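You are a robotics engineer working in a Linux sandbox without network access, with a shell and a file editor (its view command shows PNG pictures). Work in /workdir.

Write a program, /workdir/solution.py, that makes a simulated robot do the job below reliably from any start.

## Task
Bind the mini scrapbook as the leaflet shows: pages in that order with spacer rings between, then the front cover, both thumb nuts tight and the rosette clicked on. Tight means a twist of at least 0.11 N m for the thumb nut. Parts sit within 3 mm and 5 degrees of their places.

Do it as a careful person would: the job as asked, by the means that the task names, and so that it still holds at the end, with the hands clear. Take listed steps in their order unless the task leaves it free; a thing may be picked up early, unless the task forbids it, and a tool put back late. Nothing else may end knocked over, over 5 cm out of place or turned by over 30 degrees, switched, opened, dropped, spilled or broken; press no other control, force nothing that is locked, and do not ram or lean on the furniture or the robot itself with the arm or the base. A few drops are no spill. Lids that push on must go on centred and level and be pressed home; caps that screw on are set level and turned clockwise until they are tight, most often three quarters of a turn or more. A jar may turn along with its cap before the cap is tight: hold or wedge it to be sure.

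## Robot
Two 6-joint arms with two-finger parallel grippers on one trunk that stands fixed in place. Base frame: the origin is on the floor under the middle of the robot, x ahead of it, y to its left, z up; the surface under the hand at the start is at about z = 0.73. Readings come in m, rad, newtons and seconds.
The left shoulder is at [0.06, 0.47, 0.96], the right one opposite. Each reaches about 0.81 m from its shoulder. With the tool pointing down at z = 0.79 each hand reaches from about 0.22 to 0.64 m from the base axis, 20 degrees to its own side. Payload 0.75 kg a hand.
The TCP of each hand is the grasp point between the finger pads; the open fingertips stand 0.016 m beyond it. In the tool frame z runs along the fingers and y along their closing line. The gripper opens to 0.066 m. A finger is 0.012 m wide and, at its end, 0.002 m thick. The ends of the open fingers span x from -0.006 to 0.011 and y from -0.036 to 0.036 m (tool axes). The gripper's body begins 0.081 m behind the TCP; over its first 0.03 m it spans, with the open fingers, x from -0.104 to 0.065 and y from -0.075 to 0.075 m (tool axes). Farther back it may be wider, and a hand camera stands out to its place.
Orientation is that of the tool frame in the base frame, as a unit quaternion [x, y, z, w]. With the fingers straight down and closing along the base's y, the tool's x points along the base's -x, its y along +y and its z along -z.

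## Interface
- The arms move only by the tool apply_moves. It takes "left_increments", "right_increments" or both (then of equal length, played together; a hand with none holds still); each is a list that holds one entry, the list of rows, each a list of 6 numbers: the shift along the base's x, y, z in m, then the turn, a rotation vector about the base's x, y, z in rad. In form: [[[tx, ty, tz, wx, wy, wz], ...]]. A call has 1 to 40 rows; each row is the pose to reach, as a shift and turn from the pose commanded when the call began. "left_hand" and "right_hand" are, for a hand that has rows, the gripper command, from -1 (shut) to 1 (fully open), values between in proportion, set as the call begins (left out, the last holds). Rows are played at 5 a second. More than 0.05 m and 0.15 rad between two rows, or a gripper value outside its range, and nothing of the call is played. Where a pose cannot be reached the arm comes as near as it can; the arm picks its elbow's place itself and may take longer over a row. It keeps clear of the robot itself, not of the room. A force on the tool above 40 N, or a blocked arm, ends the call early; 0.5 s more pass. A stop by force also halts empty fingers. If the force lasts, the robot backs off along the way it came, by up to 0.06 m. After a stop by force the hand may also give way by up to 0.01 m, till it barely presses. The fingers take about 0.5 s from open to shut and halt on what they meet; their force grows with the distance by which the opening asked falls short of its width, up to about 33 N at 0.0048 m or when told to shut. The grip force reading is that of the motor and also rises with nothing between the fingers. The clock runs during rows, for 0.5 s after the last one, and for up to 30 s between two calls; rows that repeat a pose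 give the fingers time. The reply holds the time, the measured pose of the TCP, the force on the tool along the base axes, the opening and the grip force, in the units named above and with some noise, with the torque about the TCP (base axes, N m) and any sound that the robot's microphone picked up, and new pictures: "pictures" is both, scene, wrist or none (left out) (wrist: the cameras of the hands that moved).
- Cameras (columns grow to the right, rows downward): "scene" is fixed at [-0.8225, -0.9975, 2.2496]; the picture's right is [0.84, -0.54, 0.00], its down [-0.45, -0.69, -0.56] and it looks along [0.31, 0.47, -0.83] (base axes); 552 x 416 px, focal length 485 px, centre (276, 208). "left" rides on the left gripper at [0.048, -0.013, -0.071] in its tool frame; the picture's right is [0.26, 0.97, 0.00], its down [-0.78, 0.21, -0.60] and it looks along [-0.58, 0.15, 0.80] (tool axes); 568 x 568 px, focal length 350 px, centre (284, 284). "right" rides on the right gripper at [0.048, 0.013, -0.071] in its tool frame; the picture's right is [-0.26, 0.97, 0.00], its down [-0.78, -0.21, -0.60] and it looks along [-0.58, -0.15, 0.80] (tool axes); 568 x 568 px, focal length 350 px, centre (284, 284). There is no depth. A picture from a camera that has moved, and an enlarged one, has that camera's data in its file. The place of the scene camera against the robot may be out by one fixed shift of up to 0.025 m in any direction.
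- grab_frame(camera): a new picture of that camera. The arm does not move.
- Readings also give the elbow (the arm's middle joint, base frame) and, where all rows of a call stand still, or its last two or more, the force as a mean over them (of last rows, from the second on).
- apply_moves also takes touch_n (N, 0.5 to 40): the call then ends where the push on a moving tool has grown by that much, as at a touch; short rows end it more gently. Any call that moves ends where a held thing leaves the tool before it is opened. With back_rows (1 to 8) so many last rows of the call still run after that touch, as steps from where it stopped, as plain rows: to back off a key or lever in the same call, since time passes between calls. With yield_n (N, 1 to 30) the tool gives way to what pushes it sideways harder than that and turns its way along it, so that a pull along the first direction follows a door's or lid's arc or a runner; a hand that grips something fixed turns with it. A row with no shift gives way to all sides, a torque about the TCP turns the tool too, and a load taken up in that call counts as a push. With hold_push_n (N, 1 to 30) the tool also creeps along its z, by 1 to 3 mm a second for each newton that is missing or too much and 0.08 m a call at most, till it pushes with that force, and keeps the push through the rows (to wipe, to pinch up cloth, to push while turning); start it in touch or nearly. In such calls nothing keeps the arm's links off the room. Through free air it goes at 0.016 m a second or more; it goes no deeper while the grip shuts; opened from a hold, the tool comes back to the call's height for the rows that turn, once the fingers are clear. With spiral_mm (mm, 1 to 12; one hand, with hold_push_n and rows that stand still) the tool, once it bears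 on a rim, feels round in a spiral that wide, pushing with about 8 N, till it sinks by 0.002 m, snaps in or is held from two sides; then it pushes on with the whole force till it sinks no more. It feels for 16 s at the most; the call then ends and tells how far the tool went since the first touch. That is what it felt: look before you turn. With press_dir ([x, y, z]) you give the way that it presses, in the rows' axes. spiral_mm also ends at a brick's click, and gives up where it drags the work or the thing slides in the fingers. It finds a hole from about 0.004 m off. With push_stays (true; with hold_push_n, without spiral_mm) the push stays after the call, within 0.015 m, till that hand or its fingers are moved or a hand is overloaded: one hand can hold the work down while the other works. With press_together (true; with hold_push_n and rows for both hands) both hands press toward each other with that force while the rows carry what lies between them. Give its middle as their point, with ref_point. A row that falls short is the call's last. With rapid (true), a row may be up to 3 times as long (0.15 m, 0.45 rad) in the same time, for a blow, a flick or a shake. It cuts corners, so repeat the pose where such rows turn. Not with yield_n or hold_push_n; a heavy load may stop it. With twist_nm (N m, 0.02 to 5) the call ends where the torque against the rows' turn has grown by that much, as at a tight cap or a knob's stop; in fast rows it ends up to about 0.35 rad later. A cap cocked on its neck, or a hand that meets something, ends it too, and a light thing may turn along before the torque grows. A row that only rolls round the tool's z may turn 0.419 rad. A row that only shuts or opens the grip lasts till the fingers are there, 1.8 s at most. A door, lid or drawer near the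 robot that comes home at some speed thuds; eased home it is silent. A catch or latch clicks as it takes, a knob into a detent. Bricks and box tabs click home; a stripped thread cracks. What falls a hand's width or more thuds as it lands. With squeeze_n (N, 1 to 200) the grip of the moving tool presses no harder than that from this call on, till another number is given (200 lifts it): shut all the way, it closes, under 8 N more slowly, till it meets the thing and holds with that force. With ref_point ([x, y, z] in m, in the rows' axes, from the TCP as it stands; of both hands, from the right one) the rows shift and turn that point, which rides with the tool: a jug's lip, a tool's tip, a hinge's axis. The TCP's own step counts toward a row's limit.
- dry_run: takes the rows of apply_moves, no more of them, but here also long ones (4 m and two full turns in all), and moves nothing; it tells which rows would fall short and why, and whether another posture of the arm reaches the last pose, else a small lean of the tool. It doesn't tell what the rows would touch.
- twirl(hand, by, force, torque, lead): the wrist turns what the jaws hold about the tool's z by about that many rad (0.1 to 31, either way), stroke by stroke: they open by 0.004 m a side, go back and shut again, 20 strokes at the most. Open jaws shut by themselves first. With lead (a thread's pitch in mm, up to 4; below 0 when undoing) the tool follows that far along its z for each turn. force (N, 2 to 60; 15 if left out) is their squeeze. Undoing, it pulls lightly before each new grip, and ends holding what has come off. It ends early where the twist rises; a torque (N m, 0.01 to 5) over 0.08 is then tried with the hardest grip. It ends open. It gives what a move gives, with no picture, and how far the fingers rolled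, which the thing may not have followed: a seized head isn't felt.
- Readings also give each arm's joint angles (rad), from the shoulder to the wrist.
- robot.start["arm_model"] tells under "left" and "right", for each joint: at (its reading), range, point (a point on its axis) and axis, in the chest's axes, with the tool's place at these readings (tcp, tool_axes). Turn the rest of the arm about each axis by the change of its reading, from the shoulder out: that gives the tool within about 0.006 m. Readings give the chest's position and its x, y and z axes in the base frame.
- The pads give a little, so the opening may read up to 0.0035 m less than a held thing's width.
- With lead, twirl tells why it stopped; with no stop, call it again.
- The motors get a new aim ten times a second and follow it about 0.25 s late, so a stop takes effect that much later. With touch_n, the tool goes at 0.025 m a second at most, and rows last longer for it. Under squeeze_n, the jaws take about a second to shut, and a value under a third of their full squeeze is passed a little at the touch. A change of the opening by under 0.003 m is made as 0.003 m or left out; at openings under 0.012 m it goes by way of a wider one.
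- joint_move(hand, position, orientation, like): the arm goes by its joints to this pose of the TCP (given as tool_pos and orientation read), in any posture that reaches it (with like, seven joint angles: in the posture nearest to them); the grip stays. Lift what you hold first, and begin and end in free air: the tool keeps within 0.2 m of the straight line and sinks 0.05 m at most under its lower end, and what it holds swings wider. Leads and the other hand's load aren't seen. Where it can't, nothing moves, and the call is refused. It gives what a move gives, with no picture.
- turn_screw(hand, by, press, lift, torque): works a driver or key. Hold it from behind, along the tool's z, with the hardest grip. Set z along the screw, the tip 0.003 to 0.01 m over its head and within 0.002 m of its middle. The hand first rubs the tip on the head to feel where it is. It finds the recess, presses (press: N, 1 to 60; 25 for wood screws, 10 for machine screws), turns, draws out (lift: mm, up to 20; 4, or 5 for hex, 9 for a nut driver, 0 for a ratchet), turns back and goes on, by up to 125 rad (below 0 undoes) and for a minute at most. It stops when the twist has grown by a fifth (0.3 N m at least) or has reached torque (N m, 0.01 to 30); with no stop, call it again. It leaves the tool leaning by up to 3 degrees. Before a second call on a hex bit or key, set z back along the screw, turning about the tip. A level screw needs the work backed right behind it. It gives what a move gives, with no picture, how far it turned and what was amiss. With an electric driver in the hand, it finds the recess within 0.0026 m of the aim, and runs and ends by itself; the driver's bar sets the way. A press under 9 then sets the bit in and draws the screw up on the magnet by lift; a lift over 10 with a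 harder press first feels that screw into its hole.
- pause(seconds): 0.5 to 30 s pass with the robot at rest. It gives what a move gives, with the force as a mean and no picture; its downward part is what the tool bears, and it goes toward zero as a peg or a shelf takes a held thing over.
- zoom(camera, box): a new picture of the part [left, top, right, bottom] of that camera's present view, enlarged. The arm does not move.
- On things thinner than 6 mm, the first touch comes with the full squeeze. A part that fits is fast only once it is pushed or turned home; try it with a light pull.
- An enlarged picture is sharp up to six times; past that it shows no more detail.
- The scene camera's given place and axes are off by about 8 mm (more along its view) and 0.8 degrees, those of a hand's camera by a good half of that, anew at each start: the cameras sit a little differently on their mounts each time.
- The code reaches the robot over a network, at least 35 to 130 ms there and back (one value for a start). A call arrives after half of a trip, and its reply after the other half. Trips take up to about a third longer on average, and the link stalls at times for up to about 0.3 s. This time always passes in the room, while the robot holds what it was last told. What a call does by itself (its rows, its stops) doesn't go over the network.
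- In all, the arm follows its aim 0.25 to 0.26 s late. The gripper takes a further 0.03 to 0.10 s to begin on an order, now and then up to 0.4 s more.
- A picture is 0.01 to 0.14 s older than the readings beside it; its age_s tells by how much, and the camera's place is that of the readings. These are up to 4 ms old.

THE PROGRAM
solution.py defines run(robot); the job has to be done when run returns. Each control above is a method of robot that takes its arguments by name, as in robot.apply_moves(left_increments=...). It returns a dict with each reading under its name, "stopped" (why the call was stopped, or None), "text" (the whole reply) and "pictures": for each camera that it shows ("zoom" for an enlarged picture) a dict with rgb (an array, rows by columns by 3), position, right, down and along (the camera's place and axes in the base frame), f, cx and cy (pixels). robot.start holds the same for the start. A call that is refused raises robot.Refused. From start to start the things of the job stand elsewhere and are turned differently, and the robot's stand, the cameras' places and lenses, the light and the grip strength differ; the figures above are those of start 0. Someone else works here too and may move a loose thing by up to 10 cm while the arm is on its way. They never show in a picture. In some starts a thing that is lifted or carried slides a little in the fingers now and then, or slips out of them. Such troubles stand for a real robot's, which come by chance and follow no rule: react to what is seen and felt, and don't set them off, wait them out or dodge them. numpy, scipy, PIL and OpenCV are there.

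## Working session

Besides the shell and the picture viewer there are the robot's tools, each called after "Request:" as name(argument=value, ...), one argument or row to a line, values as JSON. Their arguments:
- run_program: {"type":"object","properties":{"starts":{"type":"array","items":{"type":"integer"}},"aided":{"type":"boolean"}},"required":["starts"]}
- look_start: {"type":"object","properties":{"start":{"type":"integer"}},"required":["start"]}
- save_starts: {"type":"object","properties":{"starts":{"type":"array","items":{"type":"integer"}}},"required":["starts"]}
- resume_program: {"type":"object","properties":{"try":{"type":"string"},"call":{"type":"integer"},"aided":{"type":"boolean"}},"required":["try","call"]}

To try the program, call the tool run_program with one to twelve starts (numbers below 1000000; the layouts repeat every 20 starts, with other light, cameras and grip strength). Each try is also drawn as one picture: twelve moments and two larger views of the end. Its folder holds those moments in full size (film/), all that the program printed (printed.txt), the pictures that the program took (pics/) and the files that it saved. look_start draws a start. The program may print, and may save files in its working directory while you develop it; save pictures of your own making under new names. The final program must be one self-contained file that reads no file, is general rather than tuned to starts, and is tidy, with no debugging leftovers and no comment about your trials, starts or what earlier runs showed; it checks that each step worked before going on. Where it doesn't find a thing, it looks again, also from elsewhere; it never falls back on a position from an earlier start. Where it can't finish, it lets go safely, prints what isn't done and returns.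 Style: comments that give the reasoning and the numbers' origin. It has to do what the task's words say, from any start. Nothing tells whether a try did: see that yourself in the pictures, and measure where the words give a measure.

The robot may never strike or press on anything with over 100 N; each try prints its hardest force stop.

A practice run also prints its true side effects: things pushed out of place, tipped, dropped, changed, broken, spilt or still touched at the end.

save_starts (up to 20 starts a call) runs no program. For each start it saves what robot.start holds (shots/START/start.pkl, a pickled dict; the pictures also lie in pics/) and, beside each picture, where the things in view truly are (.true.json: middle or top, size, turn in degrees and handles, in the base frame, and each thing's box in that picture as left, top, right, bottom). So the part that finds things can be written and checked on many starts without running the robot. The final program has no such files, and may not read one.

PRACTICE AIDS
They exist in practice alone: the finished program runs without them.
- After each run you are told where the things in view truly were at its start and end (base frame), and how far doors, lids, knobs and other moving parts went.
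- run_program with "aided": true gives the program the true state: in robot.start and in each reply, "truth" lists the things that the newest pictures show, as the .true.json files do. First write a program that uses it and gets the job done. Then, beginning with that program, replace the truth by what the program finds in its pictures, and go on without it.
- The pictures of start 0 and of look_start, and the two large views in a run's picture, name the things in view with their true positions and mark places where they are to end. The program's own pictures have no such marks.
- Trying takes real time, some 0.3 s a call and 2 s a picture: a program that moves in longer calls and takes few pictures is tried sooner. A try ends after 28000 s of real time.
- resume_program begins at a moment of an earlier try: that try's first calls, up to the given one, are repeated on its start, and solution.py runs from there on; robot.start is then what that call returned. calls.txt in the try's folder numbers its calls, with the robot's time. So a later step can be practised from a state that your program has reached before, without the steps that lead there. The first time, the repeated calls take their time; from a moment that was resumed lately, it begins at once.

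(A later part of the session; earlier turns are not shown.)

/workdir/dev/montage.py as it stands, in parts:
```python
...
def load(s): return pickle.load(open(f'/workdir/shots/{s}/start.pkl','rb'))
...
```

```bash
cd /workdir && cat dev/hook.py dev/x6.py dev/x8.py dev/ed.py build.sh dev/brief.sh; ls runs
```

```text
import pickle, time, sys, types, traceback
np.set_printoptions(precision=1, suppress=True, linewidth=200)
LOG=open('log.txt','w',buffering=1); NOW=[0.0]; SEENT={}; NP=[0]
def log(*a): print('%6.1f'%NOW[0],*a,file=LOG)
def trace(tag, shift, turn, arm): log('  ',arm.side[0], tag, shift*1000, '%.1f'%np.degrees(turn), *((arm.force,'w %.1f lead %.1f'%(arm.width*1e3,arm.lead*1e3),[(np.round(np.array(t[1])*1e3).astype(int).tolist(),t[3]) for t in truth(arm.reply) if t[0]=='rosette' and getattr(arm.load,'name','')=='rosette']) if tag[:3]!='see' else ''))
def err(arm, goal=None):
    g = arm.aim if goal is None else goal; t = arm.tool
    return np.r_[(t[:3,3]-g[:3,3])*1000, np.degrees(rotvec(t[:3,:3]@g[:3,:3].T))]
def save(job, name):
    r = job.robot; job.robot = job.left.robot = job.right.robot = None
    pickle.dump(job, open(name, 'wb')); job.robot = job.left.robot = job.right.robot = r
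def truth(rep):
    T = rep.get('truth') or []; T = T if isinstance(T, list) else T['things']
    return [(t['name'].split()[-1], t['centre'], t.get('yaw'), t.get('tilt')) for t in T if 'centre' in t]
_m = sys.modules['sol'] = types.ModuleType('sol')
for _k, _v in list(globals().items()):
    if isinstance(_v, type) and _v.__module__ == __name__: _v.__module__ = 'sol'; setattr(_m, _k, _v)
def load_job(robot, name):
    job = pickle.load(open(name, 'rb')); job.robot = job.left.robot = job.right.robot = robot; return job
_learn = Calibration.learn
def learn(self, angles, fit):
    before = None if angles is None else self.tool(angles)
    _learn(self, angles, fit)
    if angles is not None: log('look sup %.2f n %d shift' % (fit.support, fit.count), (self.tool(angles)[:3,3]-before[:3,3])*1000)
Calibration.learn = learn
_read = Arm.read
def read(self, reply):
    _read(self, reply); NOW[0]=reply['time_s']
    for l in reply.get('text','').split('\n'):
        if not l.startswith(('stops so far','time_s','left_','right_','chest')) and 'joints allow' not in l and l.strip() and reply is not self.robot.start: log('TEXT', l[:260])
Arm.read = read
_view = Arm.view
def view(self, picture):
    v=_view(self,picture); NP[0]+=1
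    ok,jpg=cv2.imencode('.jpg',v.rgb[...,::-1],[cv2.IMWRITE_JPEG_QUALITY,97])
    pickle.dump(dict(side=self.side,jpg=jpg,f=v.focal,c=v.centre,angles=self.angles,tool=self.tool,cam=self.camera,width=self.width,grey=self.grey,held=getattr(self,'held',None),t=NOW[0]),open('views.pkl','ab'))
    log('PIC',NP[0]-1); return v
Arm.view=view
class Spy:
    def __init__(s,r,limit=2400): s.n=0; s.t0=time.time(); s.limit=limit; s.r=r; s.start=r.start; s.Refused=r.Refused; s.last=[]
    def __getattr__(s,k):
        f=getattr(s.r,k)
        def g(**kw):
            s.n+=1
            if time.time()-s.t0>s.limit or s.n>4000: log('WATCHDOG'); raise KeyboardInterrupt
            rep=f(**kw)
            if k in('grab_frame','zoom'):
                s.last=T=truth(rep)
                new=[t for t in T if t[0] in('page','ring','cover','nut','rosette','board','leaflet') and (t[0],tuple(t[1]),t[2],t[3]) not in SEENT]
                for t in new: SEENT[t[0],tuple(t[1]),t[2],t[3]]=1
                if new: log('TRUTH',' '.join('%s(%d,%d,%d|%d|%d)'%(t[0],*np.round(np.array(t[1])*1e3),t[2] or 0,t[3] or 0) for t in new))
            return rep
        return g
def wrap(cls,name):
    f=getattr(cls,name)
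    def g(self,*a,**k):
        log('>',name,*[getattr(x,'name',getattr(x,'side','')) for x in a]); r=f(self,*a,**k)
        if name=='plan': log('  plan',r[0].side,'lean %.0f'%(180-np.degrees(tilt_of(r[1]))),'at',a[0].place[:3,3]*1e3,'yaw %.0f'%np.degrees(yaw_of(a[0].place)))
        elif name in('thread','seated','tighten','click'): log('<',name,r)
        return r
    setattr(cls,name,g)
for _n in ('plan','pick','thread','put_down','lower','seated','square','search','stack','mount','release','screw','tighten','click'):
    if hasattr(Job,_n): wrap(Job,_n)
_sw=Arm.set_width
def sw(self,w,**k): _sw(self,w,**k); log('  width %.1f -> %.1f force %.1f'%(w*1e3,self.width*1e3,self.reply[self.side+'_grasp_force']))
Arm.set_width=sw

def nuts(rep): return [(*np.round(np.array(t[1])*1e3).astype(int).tolist(),int(t[2]),t[3]) for t in truth(rep) if t[0]=='nut' and t[1][2]>.77]
def trace2(tag,A,centre):
    T=A.tool; m=apply(T,PAD)-centre; c=np.cross(T[:3,1],EZ)
    log(tag,'%.1f %.1f z%.1f'%(m@c*1e3,m@T[:3,1]*1e3,m[2]*1e3),'az %.0f lean %.0f'%(np.degrees(np.arctan2(c[1],c[0])),180-np.degrees(tilt_of(T))),'w %.1f g %.0f'%(A.width*1e3,A.reply[A.side+'_grasp_force']),'tw %.2f'%A.twist,'e',np.round((A.command-A.angles)*1e3).astype(int),nuts(A.reply))
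for _n in ('stance',): wrap(Job,_n)

def trace3(push,point,A):
    T=A.tool; J=A.calibration.effects(A.angles,np.zeros(3)); W=np.r_[A.force,A.reply[A.side+'_moment']]
    W=np.r_[A.calibration.base[:3,:3]@W[:3],A.calibration.base[:3,:3]@W[3:]]
    log('press',push,apply(T,point)*1e3,'F',A.force,'e',np.round((A.command-A.angles)*1e3).astype(int),'tau',np.round(J@W,2).tolist(),'w %.1f'%(A.width*1e3),[(np.round(np.array(t[1])*1e3).astype(int).tolist(),t[3]) for t in truth(A.reply) if t[0] in('rosette','cover')])
for _n in ('run_down',): wrap(Job,_n)
def run(robot):
    robot=Spy(robot); job=Job(robot)
    try:
        job.prepare(); save(job,'job0.pkl')
        for k,part in enumerate(job.steps()):
            if isinstance(part,Nut): break
            job.stack(part)
    except Exception: log(traceback.format_exc()); print(traceback.format_exc()[-600:])
    for a in job.arms: job.park(a)
    save(job,'job.pkl'); print('parts',k)
def run(robot):
    robot=Spy(robot); job=Job(robot)
    try:
        job.prepare(); save(job,'job0.pkl')
        cover=job.sheets[-1]; job.stack(cover.assign(job.back,SHEET*EZ,POST_TOP)); save(job,'job1.pkl')
        job.stud.place=cover.seat@pose(STUD)
        R=job.rosette.assign(job.stud,0*EZ,STUD_HEIGHT)
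        A=job.pick(R); save(job,'job2.pkl')
        _sink=Arm.sink; done=[]
        def sink(self,*a):
            _sink(self,*a); raise Unfinished('there')
        Arm.sink=sink
        try: job.thread(A)
        except Unfinished: done.append(1)
        Arm.sink=_sink
        if done:
            job.see_load(A)
            log('clicked',A.press(apply(A.held,R.key),33))
            job.see_load(A); job.release(A); job.seated(A,R)
        else: job.put_down(A)
    except Exception: log(traceback.format_exc()); print(traceback.format_exc()[-600:])
    try:
        for k,(nut,hole) in enumerate(zip(job.nuts[:1],HOLES[::-1])):
            job.screw(nut.assign(job.back,hole+.0505*EZ,POST_TOP))
    except Exception: log(traceback.format_exc()); print(traceback.format_exc()[-600:])
    for a in job.arms: job.park(a)
def sub(path, old, new, count=1):
    path='/workdir/src/'+path if '/' not in path else path
    s=open(path).read(); assert s.count(old)==count,(path,old[:60],s.count(old))
    open(path,'w').write(s.replace(old,new))
def between(path, a, b, new):
    path='/workdir/src/'+path if '/' not in path else path
    s=open(path).read(); i=s.index(a); j=s.index(b,i) if b else len(s); open(path,'w').write(s[:i]+new+s[j:])
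A,B,C,D,E,F,Z='a_geom.py b_vision.py c_find.py d_arm.py e_job.py f_work.py z_run.py'.split()
#!/bin/sh
cd /workdir; cat src/[a-z]_*.py > solution.py; if [ -n "$1" ]; then cat dev/hook.py "$@" >> solution.py; fi; python3 -m py_compile solution.py
#!/bin/sh
grep -v -e ' desc ' -e PIC -e 'joints allow' -e ' sink ' -e 'look sup' -e '> plan' -e '> pick' -e '> release' -e '> lower' -e '> seated' -e 'TRUTH' "$1" | cut -c1-150
002_start1
003_start0
004_start0
005_start0
005_start10
005_start6
006_start0
007_start0
008_start0
009_start0
010_start0
011_start0
012_start0
013_start0
014_start0
015_start0
016_start0
017_start0
018_start0
019_start0
020_start0
021_start0
022_start0
023_start0
024_start0
024_start1
024_start6
025_start0
025_start2
025_start6
026_start0
026_start1
026_start15
026_start6
027_start0
027_start1
027_start15
027_start6
028_start0
028_start1
028_start15
028_start6
```

```bash
cd /workdir && ls runs/028_start0 runs/028_start1; cat runs/028_start1/log.txt | cut -c1-220 | tail -90
```

```text
runs/028_start0:
calls.txt
film
film.png
job0.pkl
job1.pkl
log.txt
pics
printed.txt
solution.py
views.pkl

runs/028_start1:
calls.txt
film
film.png
job0.pkl
job1.pkl
job2.pkl
log.txt
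pics
printed.txt
solution.py
views.pkl
 108.1 > thread right
 111.3 TRUTH rosette(429,-120,795|-129|0)
 111.3 PIC 28
 111.3    r see rosette 0.83 [ 0.  -0.   1.4] 0.1
 111.3 Traceback (most recent call last):
  File "solution.py", line 1761, in run
    try: job.thread(A)
         ~~~~~~~~~~^^^
  File "solution.py", line 1727, in g
    log('>',name,*[getattr(x,'name',getattr(x,'side','')) for x in a]); r=f(self,*a,**k)
                                                                          ~^^^^^^^^^^^^^
  File "solution.py", line 1448, in thread
    unseen += not self.see_load(arm)
                  ~~~~~~~~~~~~~^^^^^
  File "solution.py", line 1423, in see_load
    self.see(arm, view, part.carrier, part.carrier.place, doubts((2, 2, 0), (0, 0, 0)))
    ~~~~~~~~^^^^^^^^^^^^^^^^^^^^^^^^^^^^^^^^^^^^^^^^^^^^^^^^^^^^^^^^^^^^^^^^^^^^^^^^^^^
  File "solution.py", line 1274, in see
    place, support = locate(view, arm.camera, thing, self.things(but=thing), doubt)
                     ~~~~~~^^^^^^^^^^^^^^^^^^^^^^^^^^^^^^^^^^^^^^^^^^^^^^^^^^^^^^^^
  File "solution.py", line 623, in locate
    scale = view.focal / norm(apply(thing.place, thing.boxes[0].mean(0)) - camera[:3, 3])
                                                 ~~~~~~~~~~~^^^
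IndexError: tuple index out of range

 111.3 > screw thumb nut
 111.3 > mount thumb nut
 111.3 > pick thumb nut
 111.3 > search thumb nut
 114.0 TRUTH rosette(433,-110,765|-145|59)
 114.0 PIC 29
 114.0 PIC 30
 114.0    r see thumb nut 0.94 [ 0.  -0.5 -1.2] 0.4
 114.0 > plan thumb nut
 114.0   plan right lean 9 at [-74.6  65.6  -1.2] yaw 91
 117.5 PIC 31
 117.5    r see thumb nut 0.92 [-0.5  0.2  1. ] 0.3
 117.5    r desc [ 2.4  0.8 35.2] -0.1 [0.9 2.6 4.1] w 37.6 lead -3.2 [([433, -110, 765], 59)]
 118.6    r desc [ 0.4  0.8 29.3] -0.0 [2.6 2.  3.7] w 37.6 lead -3.0 [([433, -110, 765], 59)]
 120.1    r desc [ 0.5  0.5 17.8] -0.3 [1.7 1.9 3.2] w 37.6 lead -2.5 [([433, -110, 765], 59)]
 121.5    r desc [-0.  -0.4  4.8] -0.3 [ 1.1 -0.1  3.7] w 37.6 lead -3.5 [([433, -110, 765], 59)]
 122.3    r desc [-0.3  0.1  2.2] -0.2 [-0.6 -1.7  2.8] w 37.6 lead -3.1 [([433, -110, 765], 59)]
 123.2    r desc [-1.5 -0.6 -0.5] 0.0 [-3.4 -7.2  2.9] w 37.6 lead -4.6 [([433, -110, 765], 59)]
 124.4   width 0.0 -> 16.8 force 24.8
 124.4 TRUTH nut(306,-5,754|90|0)
 124.4 PIC 32
 124.4    r see thumb nut 1.00 [ 0.1  0.  -0. ] 0.1
 126.0 > thread right
 128.6 TRUTH nut(446,-19,839|55|0)
 128.6 PIC 33
 128.6    r see thumb nut 0.95 [-0.1 -0.  -0. ] 0.7
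 128.6    r see back cover 0.88 [-0.2  0.5 -0.5] 0.1
 128.6    r desc [-1.8 -0.5 25.7] 1.1 [-8.6 -9.4 -0.5] w 16.8 lead -9.1 []
 129.7    r desc [ 0.2  0.2 22.9] 0.2 [-5.2 -6.2  0.2] w 16.8 lead -9.0 []
 130.7    r desc [ 0.8  0.4 20.2] -0.0 [ 0.4 -0.2  3.4] w 16.8 lead -5.7 []
 131.7    r desc [ 1.3  0.8 14.8] -0.0 [2.  3.1 3.7] w 16.8 lead -5.1 []
 132.8    r desc [1.5 1.  9.5] -0.0 [1.8 2.3 2.8] w 16.8 lead -4.4 []
 133.7    r desc [ 0.5 -0.4  5. ] 0.1 [-4.1 -5.   1.9] w 16.8 lead -6.3 []
 134.5    r desc [-0.2 -0.7  2.7] -0.1 [-5.9 -6.   2.7] w 16.8 lead -6.9 []
 134.5    r sink 0.0 [-0.2 -0.7  6.2] -0.1 [-5.9 -6.   2.7] w 16.8 lead -6.9 []
 135.5    r sink 1.2 [ 0.4 -0.4  3.4] -0.1 [0.3 0.2 3.6] w 16.8 lead -5.7 []
 136.4    r sink 2.1 [ 0.6 -0.3  1.9] 0.0 [2.7 2.5 3.6] w 16.8 lead -4.6 []
 137.2    r sink 1.3 [ 0.3 -0.6 -0.2] 0.0 [1.9 3.1 3.7] w 16.8 lead -5.2 []
 137.2 Traceback (most recent call last):
  File "solution.py", line 1772, in run
    job.screw(nut.assign(job.back,hole+.0505*EZ,POST_TOP))
    ~~~~~~~~~^^^^^^^^^^^^^^^^^^^^^^^^^^^^^^^^^^^^^^^^^^^^^
  File "solution.py", line 1727, in g
    log('>',name,*[getattr(x,'name',getattr(x,'side','')) for x in a]); r=f(self,*a,**k)
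                                                                          ~^^^^^^^^^^^^^
  File "solution.py", line 1632, in screw
    self.release(self.mount(nut))
                 ~~~~~~~~~~^^^^^
  File "solution.py", line 1727, in g
    log('>',name,*[getattr(x,'name',getattr(x,'side','')) for x in a]); r=f(self,*a,**k)
                                                                          ~^^^^^^^^^^^^^
  File "solution.py", line 1556, in mount
    if self.thread(arm):
       ~~~~~~~~~~~^^^^^
  File "solution.py", line 1727, in g
    log('>',name,*[getattr(x,'name',getattr(x,'side','')) for x in a]); r=f(self,*a,**k)
                                                                          ~^^^^^^^^^^^^^
  File "solution.py", line 1460, in thread
    arm.sink(raised(top, -part.entry), key, 4.5 * MM, 4 * MM)
    ~~~~~~~~^^^^^^^^^^^^^^^^^^^^^^^^^^^^^^^^^^^^^^^^^^^^^^^^^
  File "solution.py", line 1759, in sink
    _sink(self,*a); raise Unfinished('there')
                    ^^^^^^^^^^^^^^^^^^^^^^^^^
sol.Unfinished: there
```

```bash
cd /workdir && sh dev/brief.sh runs/028_start0/log.txt | tail -150
```

```text
  53.6 > stack front cover
  53.6   plan left lean 17 at [  0. 190.   7.] yaw 0
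  57.2    l see front cover 0.94 [ 0.3 -0.3 -0.3] 0.1
  64.0   width 0.0 -> 57.6 force 19.5
  64.0    l see front cover 0.89 [-0.2  0.2  0.1] 0.2
  65.7 > thread left
  68.3    l see front cover 0.82 [-0.   0.1  0.2] 0.2
  68.3    l see back cover 0.88 [ 0.2 -0.1 -0. ] 0.0
  80.9    l see front cover 0.85 [-0. -0. -0.] 0.6
  80.9    l see back cover 0.96 [0.1 0.2 0.2] 0.0
  80.9    l in [ 0.3  0.2 -5.2] 0.0 [ 2.6 -2.7  3.6] w 57.6 lead -5.4 []
  80.9 < thread True
  92.6   width 66.0 -> 66.0 force 0.0
  95.6    l see front cover 0.76 [-0.7 -1.1 -1.1] 0.1
  95.6    l see back cover 0.97 [ 0.1 -0.1 -0. ] 0.0
  95.6 < seated True
  95.6 > search rosette
 101.5    r see rosette 0.98 [-0.2 -1.  -0. ] 0.0
 101.5   plan right lean 6 at [-75.5 -62.3  -0. ] yaw 52
 103.9    r see rosette 1.00 [ 0.5 -0.3 -0. ] 0.0
 110.4 TEXT stopped in row 2 (right hand): the held thing left the tool; the commanded pose is now the measured one
 111.2   width 22.0 -> 20.8 force 5.7
 112.6   width 38.5 -> 38.8 force 0.1
 114.0   plan right lean 6 at [-75.  -62.1   0. ] yaw 52
 115.9    r see rosette 1.00 [-0.2 -0.   0. ] 0.0
 122.3 TEXT stopped in row 2 (right hand): the held thing left the tool; the commanded pose is now the measured one
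 123.2   width 22.0 -> 21.2 force 5.5
 124.8   width 38.5 -> 38.0 force 0.0
 126.2   plan right lean 6 at [-75.1 -62.2   0. ] yaw 52
 128.0    r see rosette 0.98 [-0.1 -0.   0. ] 0.0
 136.7 TEXT stopped in row 2 (right hand): the held thing left the tool; the commanded pose is now the measured one
 137.4   width 22.0 -> 20.8 force 5.8
 139.1   width 38.5 -> 38.8 force 0.0
 140.5   plan right lean 6 at [-75.2 -62.4   0. ] yaw 52
 142.3    r see rosette 1.00 [-0.5  1.4  0. ] 0.0
 149.3 TEXT stopped in row 2 (right hand): the held thing left the tool; the commanded pose is now the measured one
 150.7   width 22.0 -> 22.0 force 5.5
 151.9   width 38.5 -> 39.2 force 0.1
 153.3   plan right lean 6 at [-76.6 -61.9   0. ] yaw 52
 155.1    r see rosette 0.85 [-0.2  0.5 -0. ] 0.0
 162.2 TEXT stopped in row 2 (right hand): the held thing left the tool; the commanded pose is now the measured one
 163.0   width 22.0 -> 21.6 force 3.9
 164.7   width 38.5 -> 38.8 force 0.1
 166.1   plan right lean 6 at [-77.1 -61.7   0. ] yaw 53
 167.9    r see rosette 1.00 [0.2 1.  0. ] 0.0
 174.9 TEXT stopped in row 2 (right hand): the held thing left the tool; the commanded pose is now the measured one
 175.8   width 22.0 -> 20.8 force 5.6
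 177.4   width 38.5 -> 38.8 force 0.1
 178.8   plan right lean 6 at [-77.7 -61.    0. ] yaw 53
 180.6    r see rosette 1.00 [0.6 0.6 0. ] 0.0
 189.4 TEXT stopped in row 2 (right hand): the held thing left the tool; the commanded pose is now the measured one
 190.2   width 22.0 -> 20.8 force 6.4
 192.0   width 38.5 -> 38.8 force 0.2
 193.4   plan right lean 6 at [-77.9 -60.1   0. ] yaw 53
 195.2    r see rosette 0.98 [-1.5  1.4 -0. ] 0.0
 204.1 TEXT stopped in row 2 (right hand): the held thing left the tool; the commanded pose is now the measured one
 204.9   width 22.0 -> 17.6 force 18.4
 206.6   width 38.5 -> 38.8 force 0.1
 207.9 Traceback (most recent call last):
  File "solution.py", line 1756, in run
    A=job.pick(R); save(job,'job2.pkl')
  File "solution.py", line 1727, in g
    log('>',name,*[getattr(x,'name',getattr(x,'side','')) for x in a]); r=f(self,*a,**k)
                                                                          ~^^^^^^^^^^^^^
  File "solution.py", line 1388, in pick
    raise Unfinished(f"the {part.name} could not be picked up")
sol.Unfinished: the rosette could not be picked up

 207.9 > screw thumb nut
 207.9 > mount thumb nut
 207.9 > search thumb nut
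 209.8    r see thumb nut 0.96 [-0.  -0.9 -1.3] 0.3
 209.8   plan left lean 15 at [-74.6  65.2  -1.3] yaw -55
 215.8    l see thumb nut 0.98 [ 0.  -0.   1.1] 0.3
 222.3   width 0.0 -> 16.4 force 33.2
 222.3    l see thumb nut 1.00 [-0.2 -0.3  0. ] 0.3
 223.8 > thread left
 226.0    l see thumb nut 1.00 [-0. -0.  0.] 1.1
 226.0    l see back cover 0.92 [0.5 0.1 0. ] 0.0
 235.4    l see thumb nut 1.00 [ 0. -0.  0.] 0.4
 235.4    l see back cover 0.81 [0.8 0.2 0.1] 0.0
 235.4    l in [ 0.1  0.4 -3.5] 0.0 [ 1.3 -1.2  3. ] w 16.4 lead -8.1 []
 235.4 < thread True
 237.3   width 29.8 -> 29.6 force 0.0
 237.3 > stance left thumb nut
 243.7 > run_down left thumb nut 
 245.3  back -2.5 -1.8 z-2.2 az 0 lean 16 w 27.6 g 0 tw 0.06 e [  4 -14 -17 -23  18  21] [(497, 32, 809, 95, 0)]
 247.9 turn -1.1 1.3 z-1.2 az -90 lean 17 w 16.0 g 9 tw 0.01 e [ -4 -15  -4  18  -2 -19] [(498, 29, 812, 24, 2)]
 250.2  back -3.4 -0.5 z-4.2 az 0 lean 16 w 28.0 g 0 tw 0.04 e [  4 -18 -16 -24  13  20] [(498, 31, 809, 23, 0)]
 252.8 turn -0.8 1.0 z-0.6 az -90 lean 16 w 16.0 g 9 tw 0.03 e [ -6 -21   9  22 -15 -25] [(498, 27, 815, -65, 3)]
 255.0  back -2.8 0.4 z-3.8 az 0 lean 16 w 28.0 g 0 tw 0.05 e [  4 -21  -9 -21   4  19] [(498, 31, 808, -65, 0)]
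 257.6 turn -0.8 0.4 z-4.0 az -90 lean 17 w 16.4 g 8 tw 0.01 e [ -5 -21  -5  16   0 -18] [(497, 30, 810, -157, 1)]
 260.0  back -2.6 -0.1 z-3.2 az 0 lean 16 w 28.0 g 0 tw 0.00 e [  5 -18 -16 -23  12  23] [(497, 31, 808, -157, 0)]
 263.2 turn -0.4 0.0 z-1.0 az -91 lean 16 w 16.0 g 8 tw -0.00 e [ -6 -21   3  17 -12 -12] [(497, 28, 813, 113, 2)]
 265.6  back -2.5 0.1 z-5.0 az 0 lean 16 w 28.0 g 0 tw 0.04 e [  4 -20 -20 -20  16  16] [(498, 31, 808, 113, 0)]
 268.2 turn 1.2 0.6 z0.9 az -91 lean 17 w 16.4 g 9 tw -0.02 e [ -7 -21   6  14  -9 -19] [(498, 27, 815, 24, 3)]
 271.1  back -1.7 0.6 z-2.2 az 1 lean 16 w 28.0 g 0 tw 0.02 e [  3 -20 -14 -13   8   9] [(498, 31, 808, 23, 0)]
 273.8 turn 0.8 0.8 z1.3 az -91 lean 17 w 16.4 g 8 tw -0.02 e [ -6 -20   5  11  -9 -12] [(498, 28, 814, -67, 3)]
 275.8  back -2.5 -0.0 z-1.7 az 0 lean 16 w 27.2 g 0 tw 0.04 e [  3 -21  -9 -21   3  19] [(498, 31, 808, -67, 0)]
 278.6 turn 1.0 1.0 z1.3 az -91 lean 17 w 16.4 g 9 tw 0.02 e [ -8 -21   6  18  -8 -19] [(498, 27, 814, -157, 3)]
 280.6  back -2.7 0.7 z-4.8 az 0 lean 16 w 28.0 g 0 tw -0.03 e [  4 -21 -18 -22  12  19] [(498, 31, 807, -157, 0)]
 283.7 turn -0.7 0.2 z-1.9 az -91 lean 17 w 16.0 g 8 tw 0.02 e [ -4 -23  -1   9  -9  -7] [(497, 28, 813, 113, 2)]
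 286.2  back -2.0 0.7 z-3.9 az 1 lean 16 w 28.0 g 0 tw 0.02 e [  3 -22 -15 -19  10  15] [(497, 31, 807, 113, 0)]
 289.0 turn 0.6 1.1 z0.3 az -91 lean 17 w 16.0 g 8 tw 0.01 e [ -7 -24   7  15 -10 -15] [(498, 28, 815, 23, 3)]
 291.2  back -1.7 1.2 z-3.1 az 1 lean 16 w 28.0 g 0 tw -0.01 e [  4 -23 -13 -17   6  12] [(498, 31, 807, 24, 0)]
 293.8 turn -1.6 1.1 z-3.1 az -90 lean 16 w 16.0 g 8 tw 0.03 e [ -6 -23  -7  19  -1 -18] [(498, 29, 811, -66, 2)]
 295.8  back -1.5 -0.2 z-2.1 az 0 lean 16 w 28.0 g 0 tw 0.04 e [  5 -22 -13 -23  10  20] [(498, 31, 807, -66, 0)]
 298.5 turn -0.6 0.6 z1.2 az -91 lean 17 w 16.4 g 9 tw 0.01 e [ -5 -19  -3  13  -9  -9] [(497, 29, 811, -157, 2)]
 301.8  back -1.8 -0.4 z-1.3 az 1 lean 16 w 27.2 g 0 tw 0.04 e [  3 -18 -19 -19  14  12] [(497, 31, 807, -157, 0)]
 304.7 turn -0.9 0.9 z0.5 az -91 lean 17 w 16.4 g 9 tw 0.04 e [ -3 -18  -9   8  -4  -6] [(498, 31, 810, 112, 0)]
 307.3  back -2.5 0.5 z-3.1 az 0 lean 16 w 27.2 g 0 tw 0.01 e [  4 -18 -26 -22  16  19] [(498, 31, 806, 112, 0)]
 310.0 turn -0.6 1.5 z2.0 az -90 lean 17 w 16.4 g 9 tw -0.01 e [ -5 -16  -7  14  -4 -17] [(498, 29, 813, 23, 2)]
 312.6  back -1.3 -0.9 z0.0 az 1 lean 17 w 28.0 g 0 tw 0.02 e [  2 -17 -19 -15  14   8] [(498, 31, 806, 22, 0)]
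 315.1 turn 0.5 1.5 z3.0 az -90 lean 17 w 16.4 g 9 tw 0.00 e [ -6 -22   8  16 -15 -20] [(498, 29, 812, -67, 2)]
 317.6  back -2.0 0.9 z-5.6 az 0 lean 16 w 27.2 g 0 tw 0.05 e [  5 -21 -27 -22  20  18] [(498, 31, 806, -68, 0)]
 320.4 turn 0.6 1.4 z0.9 az -91 lean 17 w 16.4 g 10 tw 0.01 e [ -6 -20  -2  14  -3 -14] [(498, 28, 813, -157, 3)]
 322.2  back -3.0 1.9 z-4.3 az 1 lean 16 w 28.0 g 0 tw 0.03 e [  4 -19 -29 -19  13  15] [(498, 31, 806, -157, 0)]
 325.0 turn 0.2 2.0 z3.2 az -91 lean 17 w 16.4 g 10 tw -0.01 e [ -7 -17  -1  19  -6 -18] [(499, 28, 813, 113, 3)]
 327.6  back -1.0 -0.6 z-1.2 az 0 lean 16 w 28.0 g 0 tw 0.06 e [  5 -18 -19 -24  17  18] [(498, 31, 806, 112, 0)]
 330.2 turn 0.4 1.3 z2.2 az -90 lean 17 w 16.4 g 9 tw -0.02 e [ -6 -17  -6  13  -3 -16] [(498, 29, 811, 23, 2)]
 332.8  back -0.4 -0.5 z1.1 az 1 lean 17 w 27.2 g 0 tw -0.00 e [  4 -19 -12 -18   8  12] [(497, 31, 805, 23, 0)]
 335.9 turn 0.9 1.4 z2.1 az -91 lean 17 w 16.4 g 9 tw 0.03 e [ -5 -19  -3  10  -4  -6] [(498, 28, 811, -68, 2)]
 338.5  back -1.4 0.9 z-0.2 az 1 lean 17 w 27.2 g 0 tw 0.02 e [  3 -17 -18 -14   7   8] [(498, 31, 805, -68, 0)]
 341.3 turn 0.3 1.7 z2.9 az -91 lean 17 w 16.4 g 10 tw 0.01 e [ -7 -20   4  17 -11 -18] [(499, 29, 809, -158, 2)]
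 343.7  back -1.7 0.1 z-3.2 az 0 lean 16 w 27.2 g 0 tw 0.05 e [  4 -20 -21 -22  16  18] [(498, 31, 805, -158, 0)]
 346.3 turn 0.1 1.1 z0.7 az -91 lean 17 w 16.4 g 10 tw 0.01 e [ -6 -19  -4  15  -4 -14] [(498, 28, 810, 113, 2)]
 348.3  back 0.1 -1.2 z1.3 az 0 lean 16 w 27.2 g 0 tw 0.02 e [  6 -20  -6 -26   8  26] [(498, 31, 805, 112, 0)]
 351.1 turn -0.5 1.8 z0.9 az -90 lean 17 w 16.4 g 9 tw 0.05 e [ -5 -22   1  15  -9 -17] [(499, 29, 809, 23, 2)]
 353.7  back -0.6 0.8 z0.2 az 1 lean 16 w 28.4 g 0 tw -0.01 e [  6 -20  -9 -20   3  13] [(498, 31, 805, 23, 0)]
 356.4 turn -1.1 0.9 z0.1 az -91 lean 17 w 16.4 g 9 tw -0.01 e [ -4 -23   1  12 -12  -9] [(498, 31, 807, -68, 0)]
 358.9  back -1.6 0.0 z-3.4 az 1 lean 16 w 27.2 g 0 tw -0.01 e [  4 -21 -19 -19  15  14] [(497, 31, 804, -68, 0)]
 361.5 turn 0.2 0.8 z1.2 az -91 lean 17 w 16.4 g 9 tw -0.02 e [ -7 -19  -2  18  -8 -18] [(498, 29, 809, -157, 1)]
 364.0  back -1.7 -0.7 z-1.9 az 1 lean 16 w 28.4 g 0 tw 0.00 e [  4 -20 -17 -23  13  17] [(497, 31, 804, -157, 0)]
 366.6 turn 0.5 1.5 z2.4 az -90 lean 17 w 16.4 g 10 tw 0.04 e [ -6 -20   3  16  -9 -20] [(498, 29, 809, 113, 1)]
 366.6 > tighten left thumb nut
 369.8  back -1.7 -0.4 z0.1 az -34 lean 11 w 27.2 g 0 tw -0.01 e [  4 -18  -2 -12  -9  14] [(498, 31, 804, 113, 0)]
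 372.1 TEXT stopped in row 6 (left hand): the torque grew by the amount asked; the commanded pose is now the measured one
 372.9 turn -0.5 1.0 z-0.8 az -55 lean 11 w 16.0 g 33 tw -0.02 e [ -1 -14 -10   3   3  -4] [(498, 31, 804, 103, 0)]
 375.3  back -0.7 0.3 z-0.2 az -34 lean 11 w 28.0 g 0 tw 0.01 e [  2 -15 -11  -3   3  10] [(498, 31, 804, 103, 0)]
 377.7 turn 0.9 0.5 z-0.8 az -56 lean 12 w 16.0 g 33 tw 0.12 e [ -2 -18  -3   4   1 -15] [(498, 31, 804, 102, 0)]
 380.3  back 0.1 -0.0 z1.7 az -34 lean 11 w 28.0 g 0 tw 0.00 e [  1 -17  -1   0  -3   8] [(498, 31, 804, 102, 0)]
 382.9 turn 1.1 0.7 z0.6 az -56 lean 12 w 16.0 g 33 tw 0.12 e [  0 -11 -12   1   8 -15] [(498, 31, 804, 102, 0)]
 385.3  back -1.1 0.4 z0.5 az -34 lean 11 w 28.0 g 0 tw -0.01 e [  2 -13 -13   0   3   5] [(498, 31, 804, 102, 0)]
 387.7 turn 0.4 0.4 z0.5 az -56 lean 12 w 16.0 g 33 tw 0.14 e [ -2 -14  -6   6   0 -17] [(498, 31, 804, 101, 0)]
 387.7 < tighten True
 388.9   width 29.8 -> 29.6 force 0.0
 391.5    l see thumb nut 0.94 [ 1.5 -0.2 -0.6] 0.7
 391.5    l see back cover 0.93 [ 0.8 -0.1 -0. ] 0.0
 391.5 < seated True
```

```bash
cd /workdir && grep -n -i -e rosette -e press -e click runs/027_start0/log.txt | cut -c1-260 | head -70; ls runs/023_start0/pics | head -50
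```

```text
3:   5.2 TRUTH page(433,-220,759|-90|0) ring(333,300,757|-90|0) ring(333,-340,757|-90|0) page(533,170,759|-90|0) ring(383,300,757|-90|0) ring(383,-340,757|-90|0) page(333,-220,759|-90|0) ring(433,-340,757|-90|0) page(333,170,759|-90|0) ring(483,-340,757|-90|0)
101:  91.6 > pick rosette
102:  91.6 > search rosette
105:  97.4    r see rosette 1.00 [-0.4  0.7  0. ] 0.0 
106:  97.4 > plan rosette
109:  99.7    r see rosette 1.00 [-0.4 -0.1 -0. ] 0.0 
116: 105.8 TRUTH rosette(357,-82,757|90|0)
118: 105.8    r see rosette 0.70 [ 0.2  7.2 -0. ] 10.8 
120: 110.0 TRUTH rosette(482,-77,791|88|11)
122: 110.0    r see rosette 0.70 [ 1.5 -4.8 -1.6] 9.8 
124: 112.1 TRUTH rosette(480,-78,793|88|6)
126: 112.1    r see rosette 0.75 [2.5 4.  1.5] 14.2 
128: 114.4 TRUTH rosette(480,-81,793|90|10)
130: 114.4    r see rosette 0.77 [-2.5 -4.6  0.8] 17.1 
133: 116.0 press 6 [ 45.5 -61.5  31.8] F [-2.4 -3.8  2. ] e [ 0 -9  0  3  0 -1] tau [-0.72, -0.64, 0.38, -0.29, 0.7, -0.01] w 16.8 [([478, -25, 754], 0), ([479, -82, 789], 10), ([478, -25, 778], 0)]
134: 117.0 press 9 [ 44.1 -62.9  27.3] F [-2.  -2.7  2.8] e [ -1 -10   1   6   0  -1] tau [-0.41, -1.17, -0.03, -0.17, 0.58, 0.0] w 24.0 [([478, -25, 754], 0), ([478, -83, 785], 10), ([478, -25, 778], 0)]
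135: 118.0 press 12 [ 41.2 -63.5  21.9] F [-6.3 -6.4  2.6] e [  0 -10  -2  -1   3   0] tau [-0.36, -0.31, 1.33, -0.15, 1.47, 0.01] w 26.8 [([478, -25, 754], 0), ([475, -84, 779], 11), ([478, -25, 778], 0)]
136: 119.0 press 15 [ 39.8 -65.   17.6] F [-0.8 -1.3  2.1] e [  0 -12   3   1  -1   2] tau [-0.24, -1.08, -0.33, -0.17, 0.18, -0.0] w 26.8 [([478, -25, 754], 0), ([474, -85, 775], 11), ([478, -25, 778], 0)]
137: 120.0 press 18 [ 37.5 -67.3  11.5] F [-3.7 -3.   2.3] e [  0 -16   4   2  -4   1] tau [0.09, -0.49, 0.62, 0.04, 0.93, 0.02] w 26.8 [([478, -25, 754], 0), ([472, -87, 769], 12), ([478, -25, 778], 0)]
138: 121.0 press 21 [ 35.8 -69.1   8.4] F [3.9 3.2 3.1] e [-1 -9 -3  5  0  1] tau [-0.15, -2.33, -1.9, -0.16, -0.6, 0.03] w 26.8 [([478, -25, 754], 0), ([470, -89, 766], 12), ([478, -25, 778], 0)]
139: 122.0 press 24 [ 35.8 -69.    8.2] F [11.6 11.7 10.3] e [ 0 -1 -5  6  5  0] tau [0.62, -8.51, -7.07, -0.17, -2.77, 0.03] w 26.8 [([478, -25, 754], 0), ([470, -89, 765], 12), ([478, -25, 778], 0)]
140: 123.0 press 27 [ 35.8 -69.    8.3] F [ 5.7  5.7 11.1] e [0 5 0 7 4 2] tau [0.27, -7.49, -5.03, -0.39, -1.17, 0.03] w 26.8 [([478, -25, 754], 0), ([470, -89, 765], 12), ([478, -25, 778], 0)]
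141: 124.0 press 30 [ 35.8 -69.    8.3] F [-8.4 -9.8  9.4] e [ 0  8  9  8 -1  1] tau [-0.96, -3.36, 0.58, -0.5, 2.28, -0.05] w 26.8 [([478, -25, 754], 0), ([470, -89, 765], 12), ([478, -25, 778], 0)]
142: 124.9 press 33 [ 35.7 -69.    8.3] F [-6.4 -8.1 12.8] e [ 1 16  9  8  1  4] tau [-0.98, -5.81, -1.13, -0.68, 1.77, -0.03] w 26.8 [([478, -25, 754], 0), ([470, -89, 765], 12), ([478, -25, 778], 0)]
143: 126.3 clicked False
144: 126.3 TRUTH rosette(469,-89,766|91|12)
146: 126.3    r see rosette 1.00 [-0.2 -1.7  0.6] 24.9 
150: 127.6 > seated right rosette
151: 130.4 TRUTH rosette(468,-89,765|90|18)
153: 130.4    r see rosette 0.87 [-11.1  -2.7 -20. ] 34.9 
195: 159.1 TRUTH cover(478,-25,755|-90|1) nut(497,32,809|122|1) rosette(469,-89,765|89|15) cover(478,-24,779|-90|1)
394: 467.8 TRUTH nut(496,31,804|122|0) rosette(462,-127,757|-111|180)
055_right.json
055_right.png
056_zoom.json
056_zoom.png
058_right.json
058_right.png
059_zoom.json
059_zoom.png
062_right.json
062_right.png
063_zoom.json
063_zoom.png
065_right.json
065_right.png
066_zoom.json
066_zoom.png
070_left.json
070_left.png
071_zoom.json
071_zoom.png
074_left.json
074_left.png
075_zoom.json
075_zoom.png
077_left.json
077_left.png
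078_zoom.json
078_zoom.png
081_left.json
081_left.png
082_zoom.json
082_zoom.png
084_left.json
084_left.png
085_zoom.json
085_zoom.png
086_scene.json
086_scene.png
087_left.json
087_left.png
```

```bash
cd /workdir && cat shots/0/pics/*scene*.true.json 2>/dev/null | python3 -c "
import json,sys
d=json.load(sys.stdin)
T=d if isinstance(d,list) else d.get('things',d)
for t in T: print({k:v for k,v in t.items() if k!='box'})
" | cut -c1-300 || ls shots/0; cat runs/028_start0/printed.txt
```

```text
{'name': 'photo page', 'centre': [0.433, -0.22, 0.759], 'size': [0.134, 0.058, 0.009], 'yaw': -90.0, 'tilt': 0, 'foot_top_z': [0.755, 0.764]}
{'name': 'spacer ring', 'centre': [0.333, 0.3, 0.757], 'size': [0.015, 0.015, 0.006], 'yaw': -90.0, 'tilt': 0, 'foot_top_z': [0.754, 0.76]}
{'name': 'spacer ring', 'centre': [0.333, -0.34, 0.757], 'size': [0.015, 0.015, 0.006], 'yaw': -90.0, 'tilt': 0, 'foot_top_z': [0.754, 0.76]}
{'name': 'photo page', 'centre': [0.533, 0.17, 0.759], 'size': [0.134, 0.058, 0.009], 'yaw': -90.0, 'tilt': 0, 'foot_top_z': [0.755, 0.764]}
{'name': 'spacer ring', 'centre': [0.383, 0.3, 0.757], 'size': [0.015, 0.015, 0.006], 'yaw': -90.0, 'tilt': 0, 'foot_top_z': [0.754, 0.76]}
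{'name': 'spacer ring', 'centre': [0.383, -0.34, 0.757], 'size': [0.015, 0.015, 0.006], 'yaw': -90.0, 'tilt': 0, 'foot_top_z': [0.754, 0.76]}
{'name': 'photo page', 'centre': [0.333, -0.22, 0.759], 'size': [0.134, 0.058, 0.009], 'yaw': -90.0, 'tilt': 0, 'foot_top_z': [0.755, 0.764]}
{'name': 'spacer ring', 'centre': [0.433, -0.34, 0.757], 'size': [0.015, 0.015, 0.006], 'yaw': -90.0, 'tilt': 0, 'foot_top_z': [0.754, 0.76]}
{'name': 'photo page', 'centre': [0.333, 0.17, 0.759], 'size': [0.134, 0.058, 0.009], 'yaw': -90.0, 'tilt': 0, 'foot_top_z': [0.755, 0.764]}
{'name': 'spacer ring', 'centre': [0.483, -0.34, 0.757], 'size': [0.015, 0.015, 0.006], 'yaw': -90.0, 'tilt': 0, 'foot_top_z': [0.754, 0.76]}
{'name': 'photo page', 'centre': [0.533, -0.22, 0.759], 'size': [0.134, 0.058, 0.009], 'yaw': -90.0, 'tilt': 0, 'foot_top_z': [0.755, 0.764]}
{'name': 'spacer ring', 'centre': [0.533, -0.34, 0.757], 'size': [0.015, 0.015, 0.006], 'yaw': -90.0, 'tilt': 0, 'foot_top_z': [0.754, 0.76]}
{'name': 'front cover', 'centre': [0.433, 0.17, 0.758], 'size': [0.135, 0.058, 0.007], 'yaw': -90.0, 'tilt': 0, 'foot_top_z': [0.755, 0.762]}
{'name': 'thumb nut', 'centre': [0.358, 0.045, 0.753], 'size': [0.018, 0.018, 0.011], 'yaw': 90.0, 'tilt': 0, 'foot_top_z': [0.748, 0.759]}
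{'name': 'thumb nut', 'centre': [0.34, -0.013, 0.753], 'size': [0.018, 0.018, 0.011], 'yaw': 114.0, 'tilt': 0, 'foot_top_z': [0.748, 0.759]}
{'name': 'snap rosette', 'centre': [0.358, -0.082, 0.757], 'size': [0.029, 0.029, 0.017], 'yaw': 90.0, 'tilt': 0, 'foot_top_z': [0.748, 0.765]}
Traceback (most recent call last):
  File "solution.py", line 1756, in run
    A=job.pick(R); save(job,'job2.pkl')
  File "solution.py", line 1727, in g
    log('>',name,*[getattr(x,'name',getattr(x,'side','')) for x in a]); r=f(self,*a,**k)
                                                                          ~^^^^^^^^^^^^^
  File "solution.py", line 1388, in pick
    raise Unfinished(f"the {part.name} could not be picked up")
sol.Unfinished: the rosette could not be picked up
```

```bash
cd /workdir && cat dev/sheet.py; python3 - <<'E'
import pickle,cv2,numpy as np
def views(p):
    f=open(p,'rb'); out=[]
    while True:
        try: out.append(pickle.load(f))
        except EOFError: return out
for s in (1,6):
    V=views(f'runs/028_start{s}/views.pkl'); print(len(V),[round(v['t']) for v in V[-14:]])
V=views('runs/028_start1/views.pkl')
ims=[cv2.imdecode(V[i]['jpg'],1) for i in (26,27,28)]
ims+= [cv2.imread('runs/023_start0/pics/%s.png'%n) for n in ('056_zoom','063_zoom','071_zoom')]
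ims=[cv2.resize(i,(500,500)) for i in ims]
cv2.imwrite('pics/r1.png',np.vstack([np.hstack(ims[:3]),np.hstack(ims[3:])]))
E
```

```text
import sys,cv2,numpy as np
def sheet(ims,out,cols=3,size=568,rot=True,labels=None):
    t=[]
    for k,i in enumerate(ims):
        if rot: i=cv2.rotate(i,cv2.ROTATE_180)
        s=size/max(i.shape[:2]); i=cv2.resize(i,None,fx=s,fy=s,interpolation=cv2.INTER_AREA if s<1 else cv2.INTER_CUBIC)
        c=np.zeros((size,size,3),np.uint8); c[:i.shape[0],:i.shape[1]]=i[:size,:size]
        if labels: cv2.putText(c,str(labels[k]),(5,20),0,0.6,(0,255,255),2)
        t.append(c)
    while len(t)%cols: t.append(np.zeros_like(t[0]))
    cv2.imwrite(out,np.vstack([np.hstack(t[i:i+cols]) for i in range(0,len(t),cols)]))
if __name__=='__main__':
    out,cols,size=sys.argv[1],int(sys.argv[2]),int(sys.argv[3])
    fs=sys.argv[4:]
    sheet([cv2.imread(f) for f in fs],out,cols,size,labels=[f.split('/')[-1][:-4] for f in fs])
34 [58, 65, 69, 78, 91, 97, 97, 101, 111, 114, 114, 118, 124, 129]
34 [57, 63, 67, 74, 98, 104, 104, 106, 116, 119, 119, 121, 127, 131]
```

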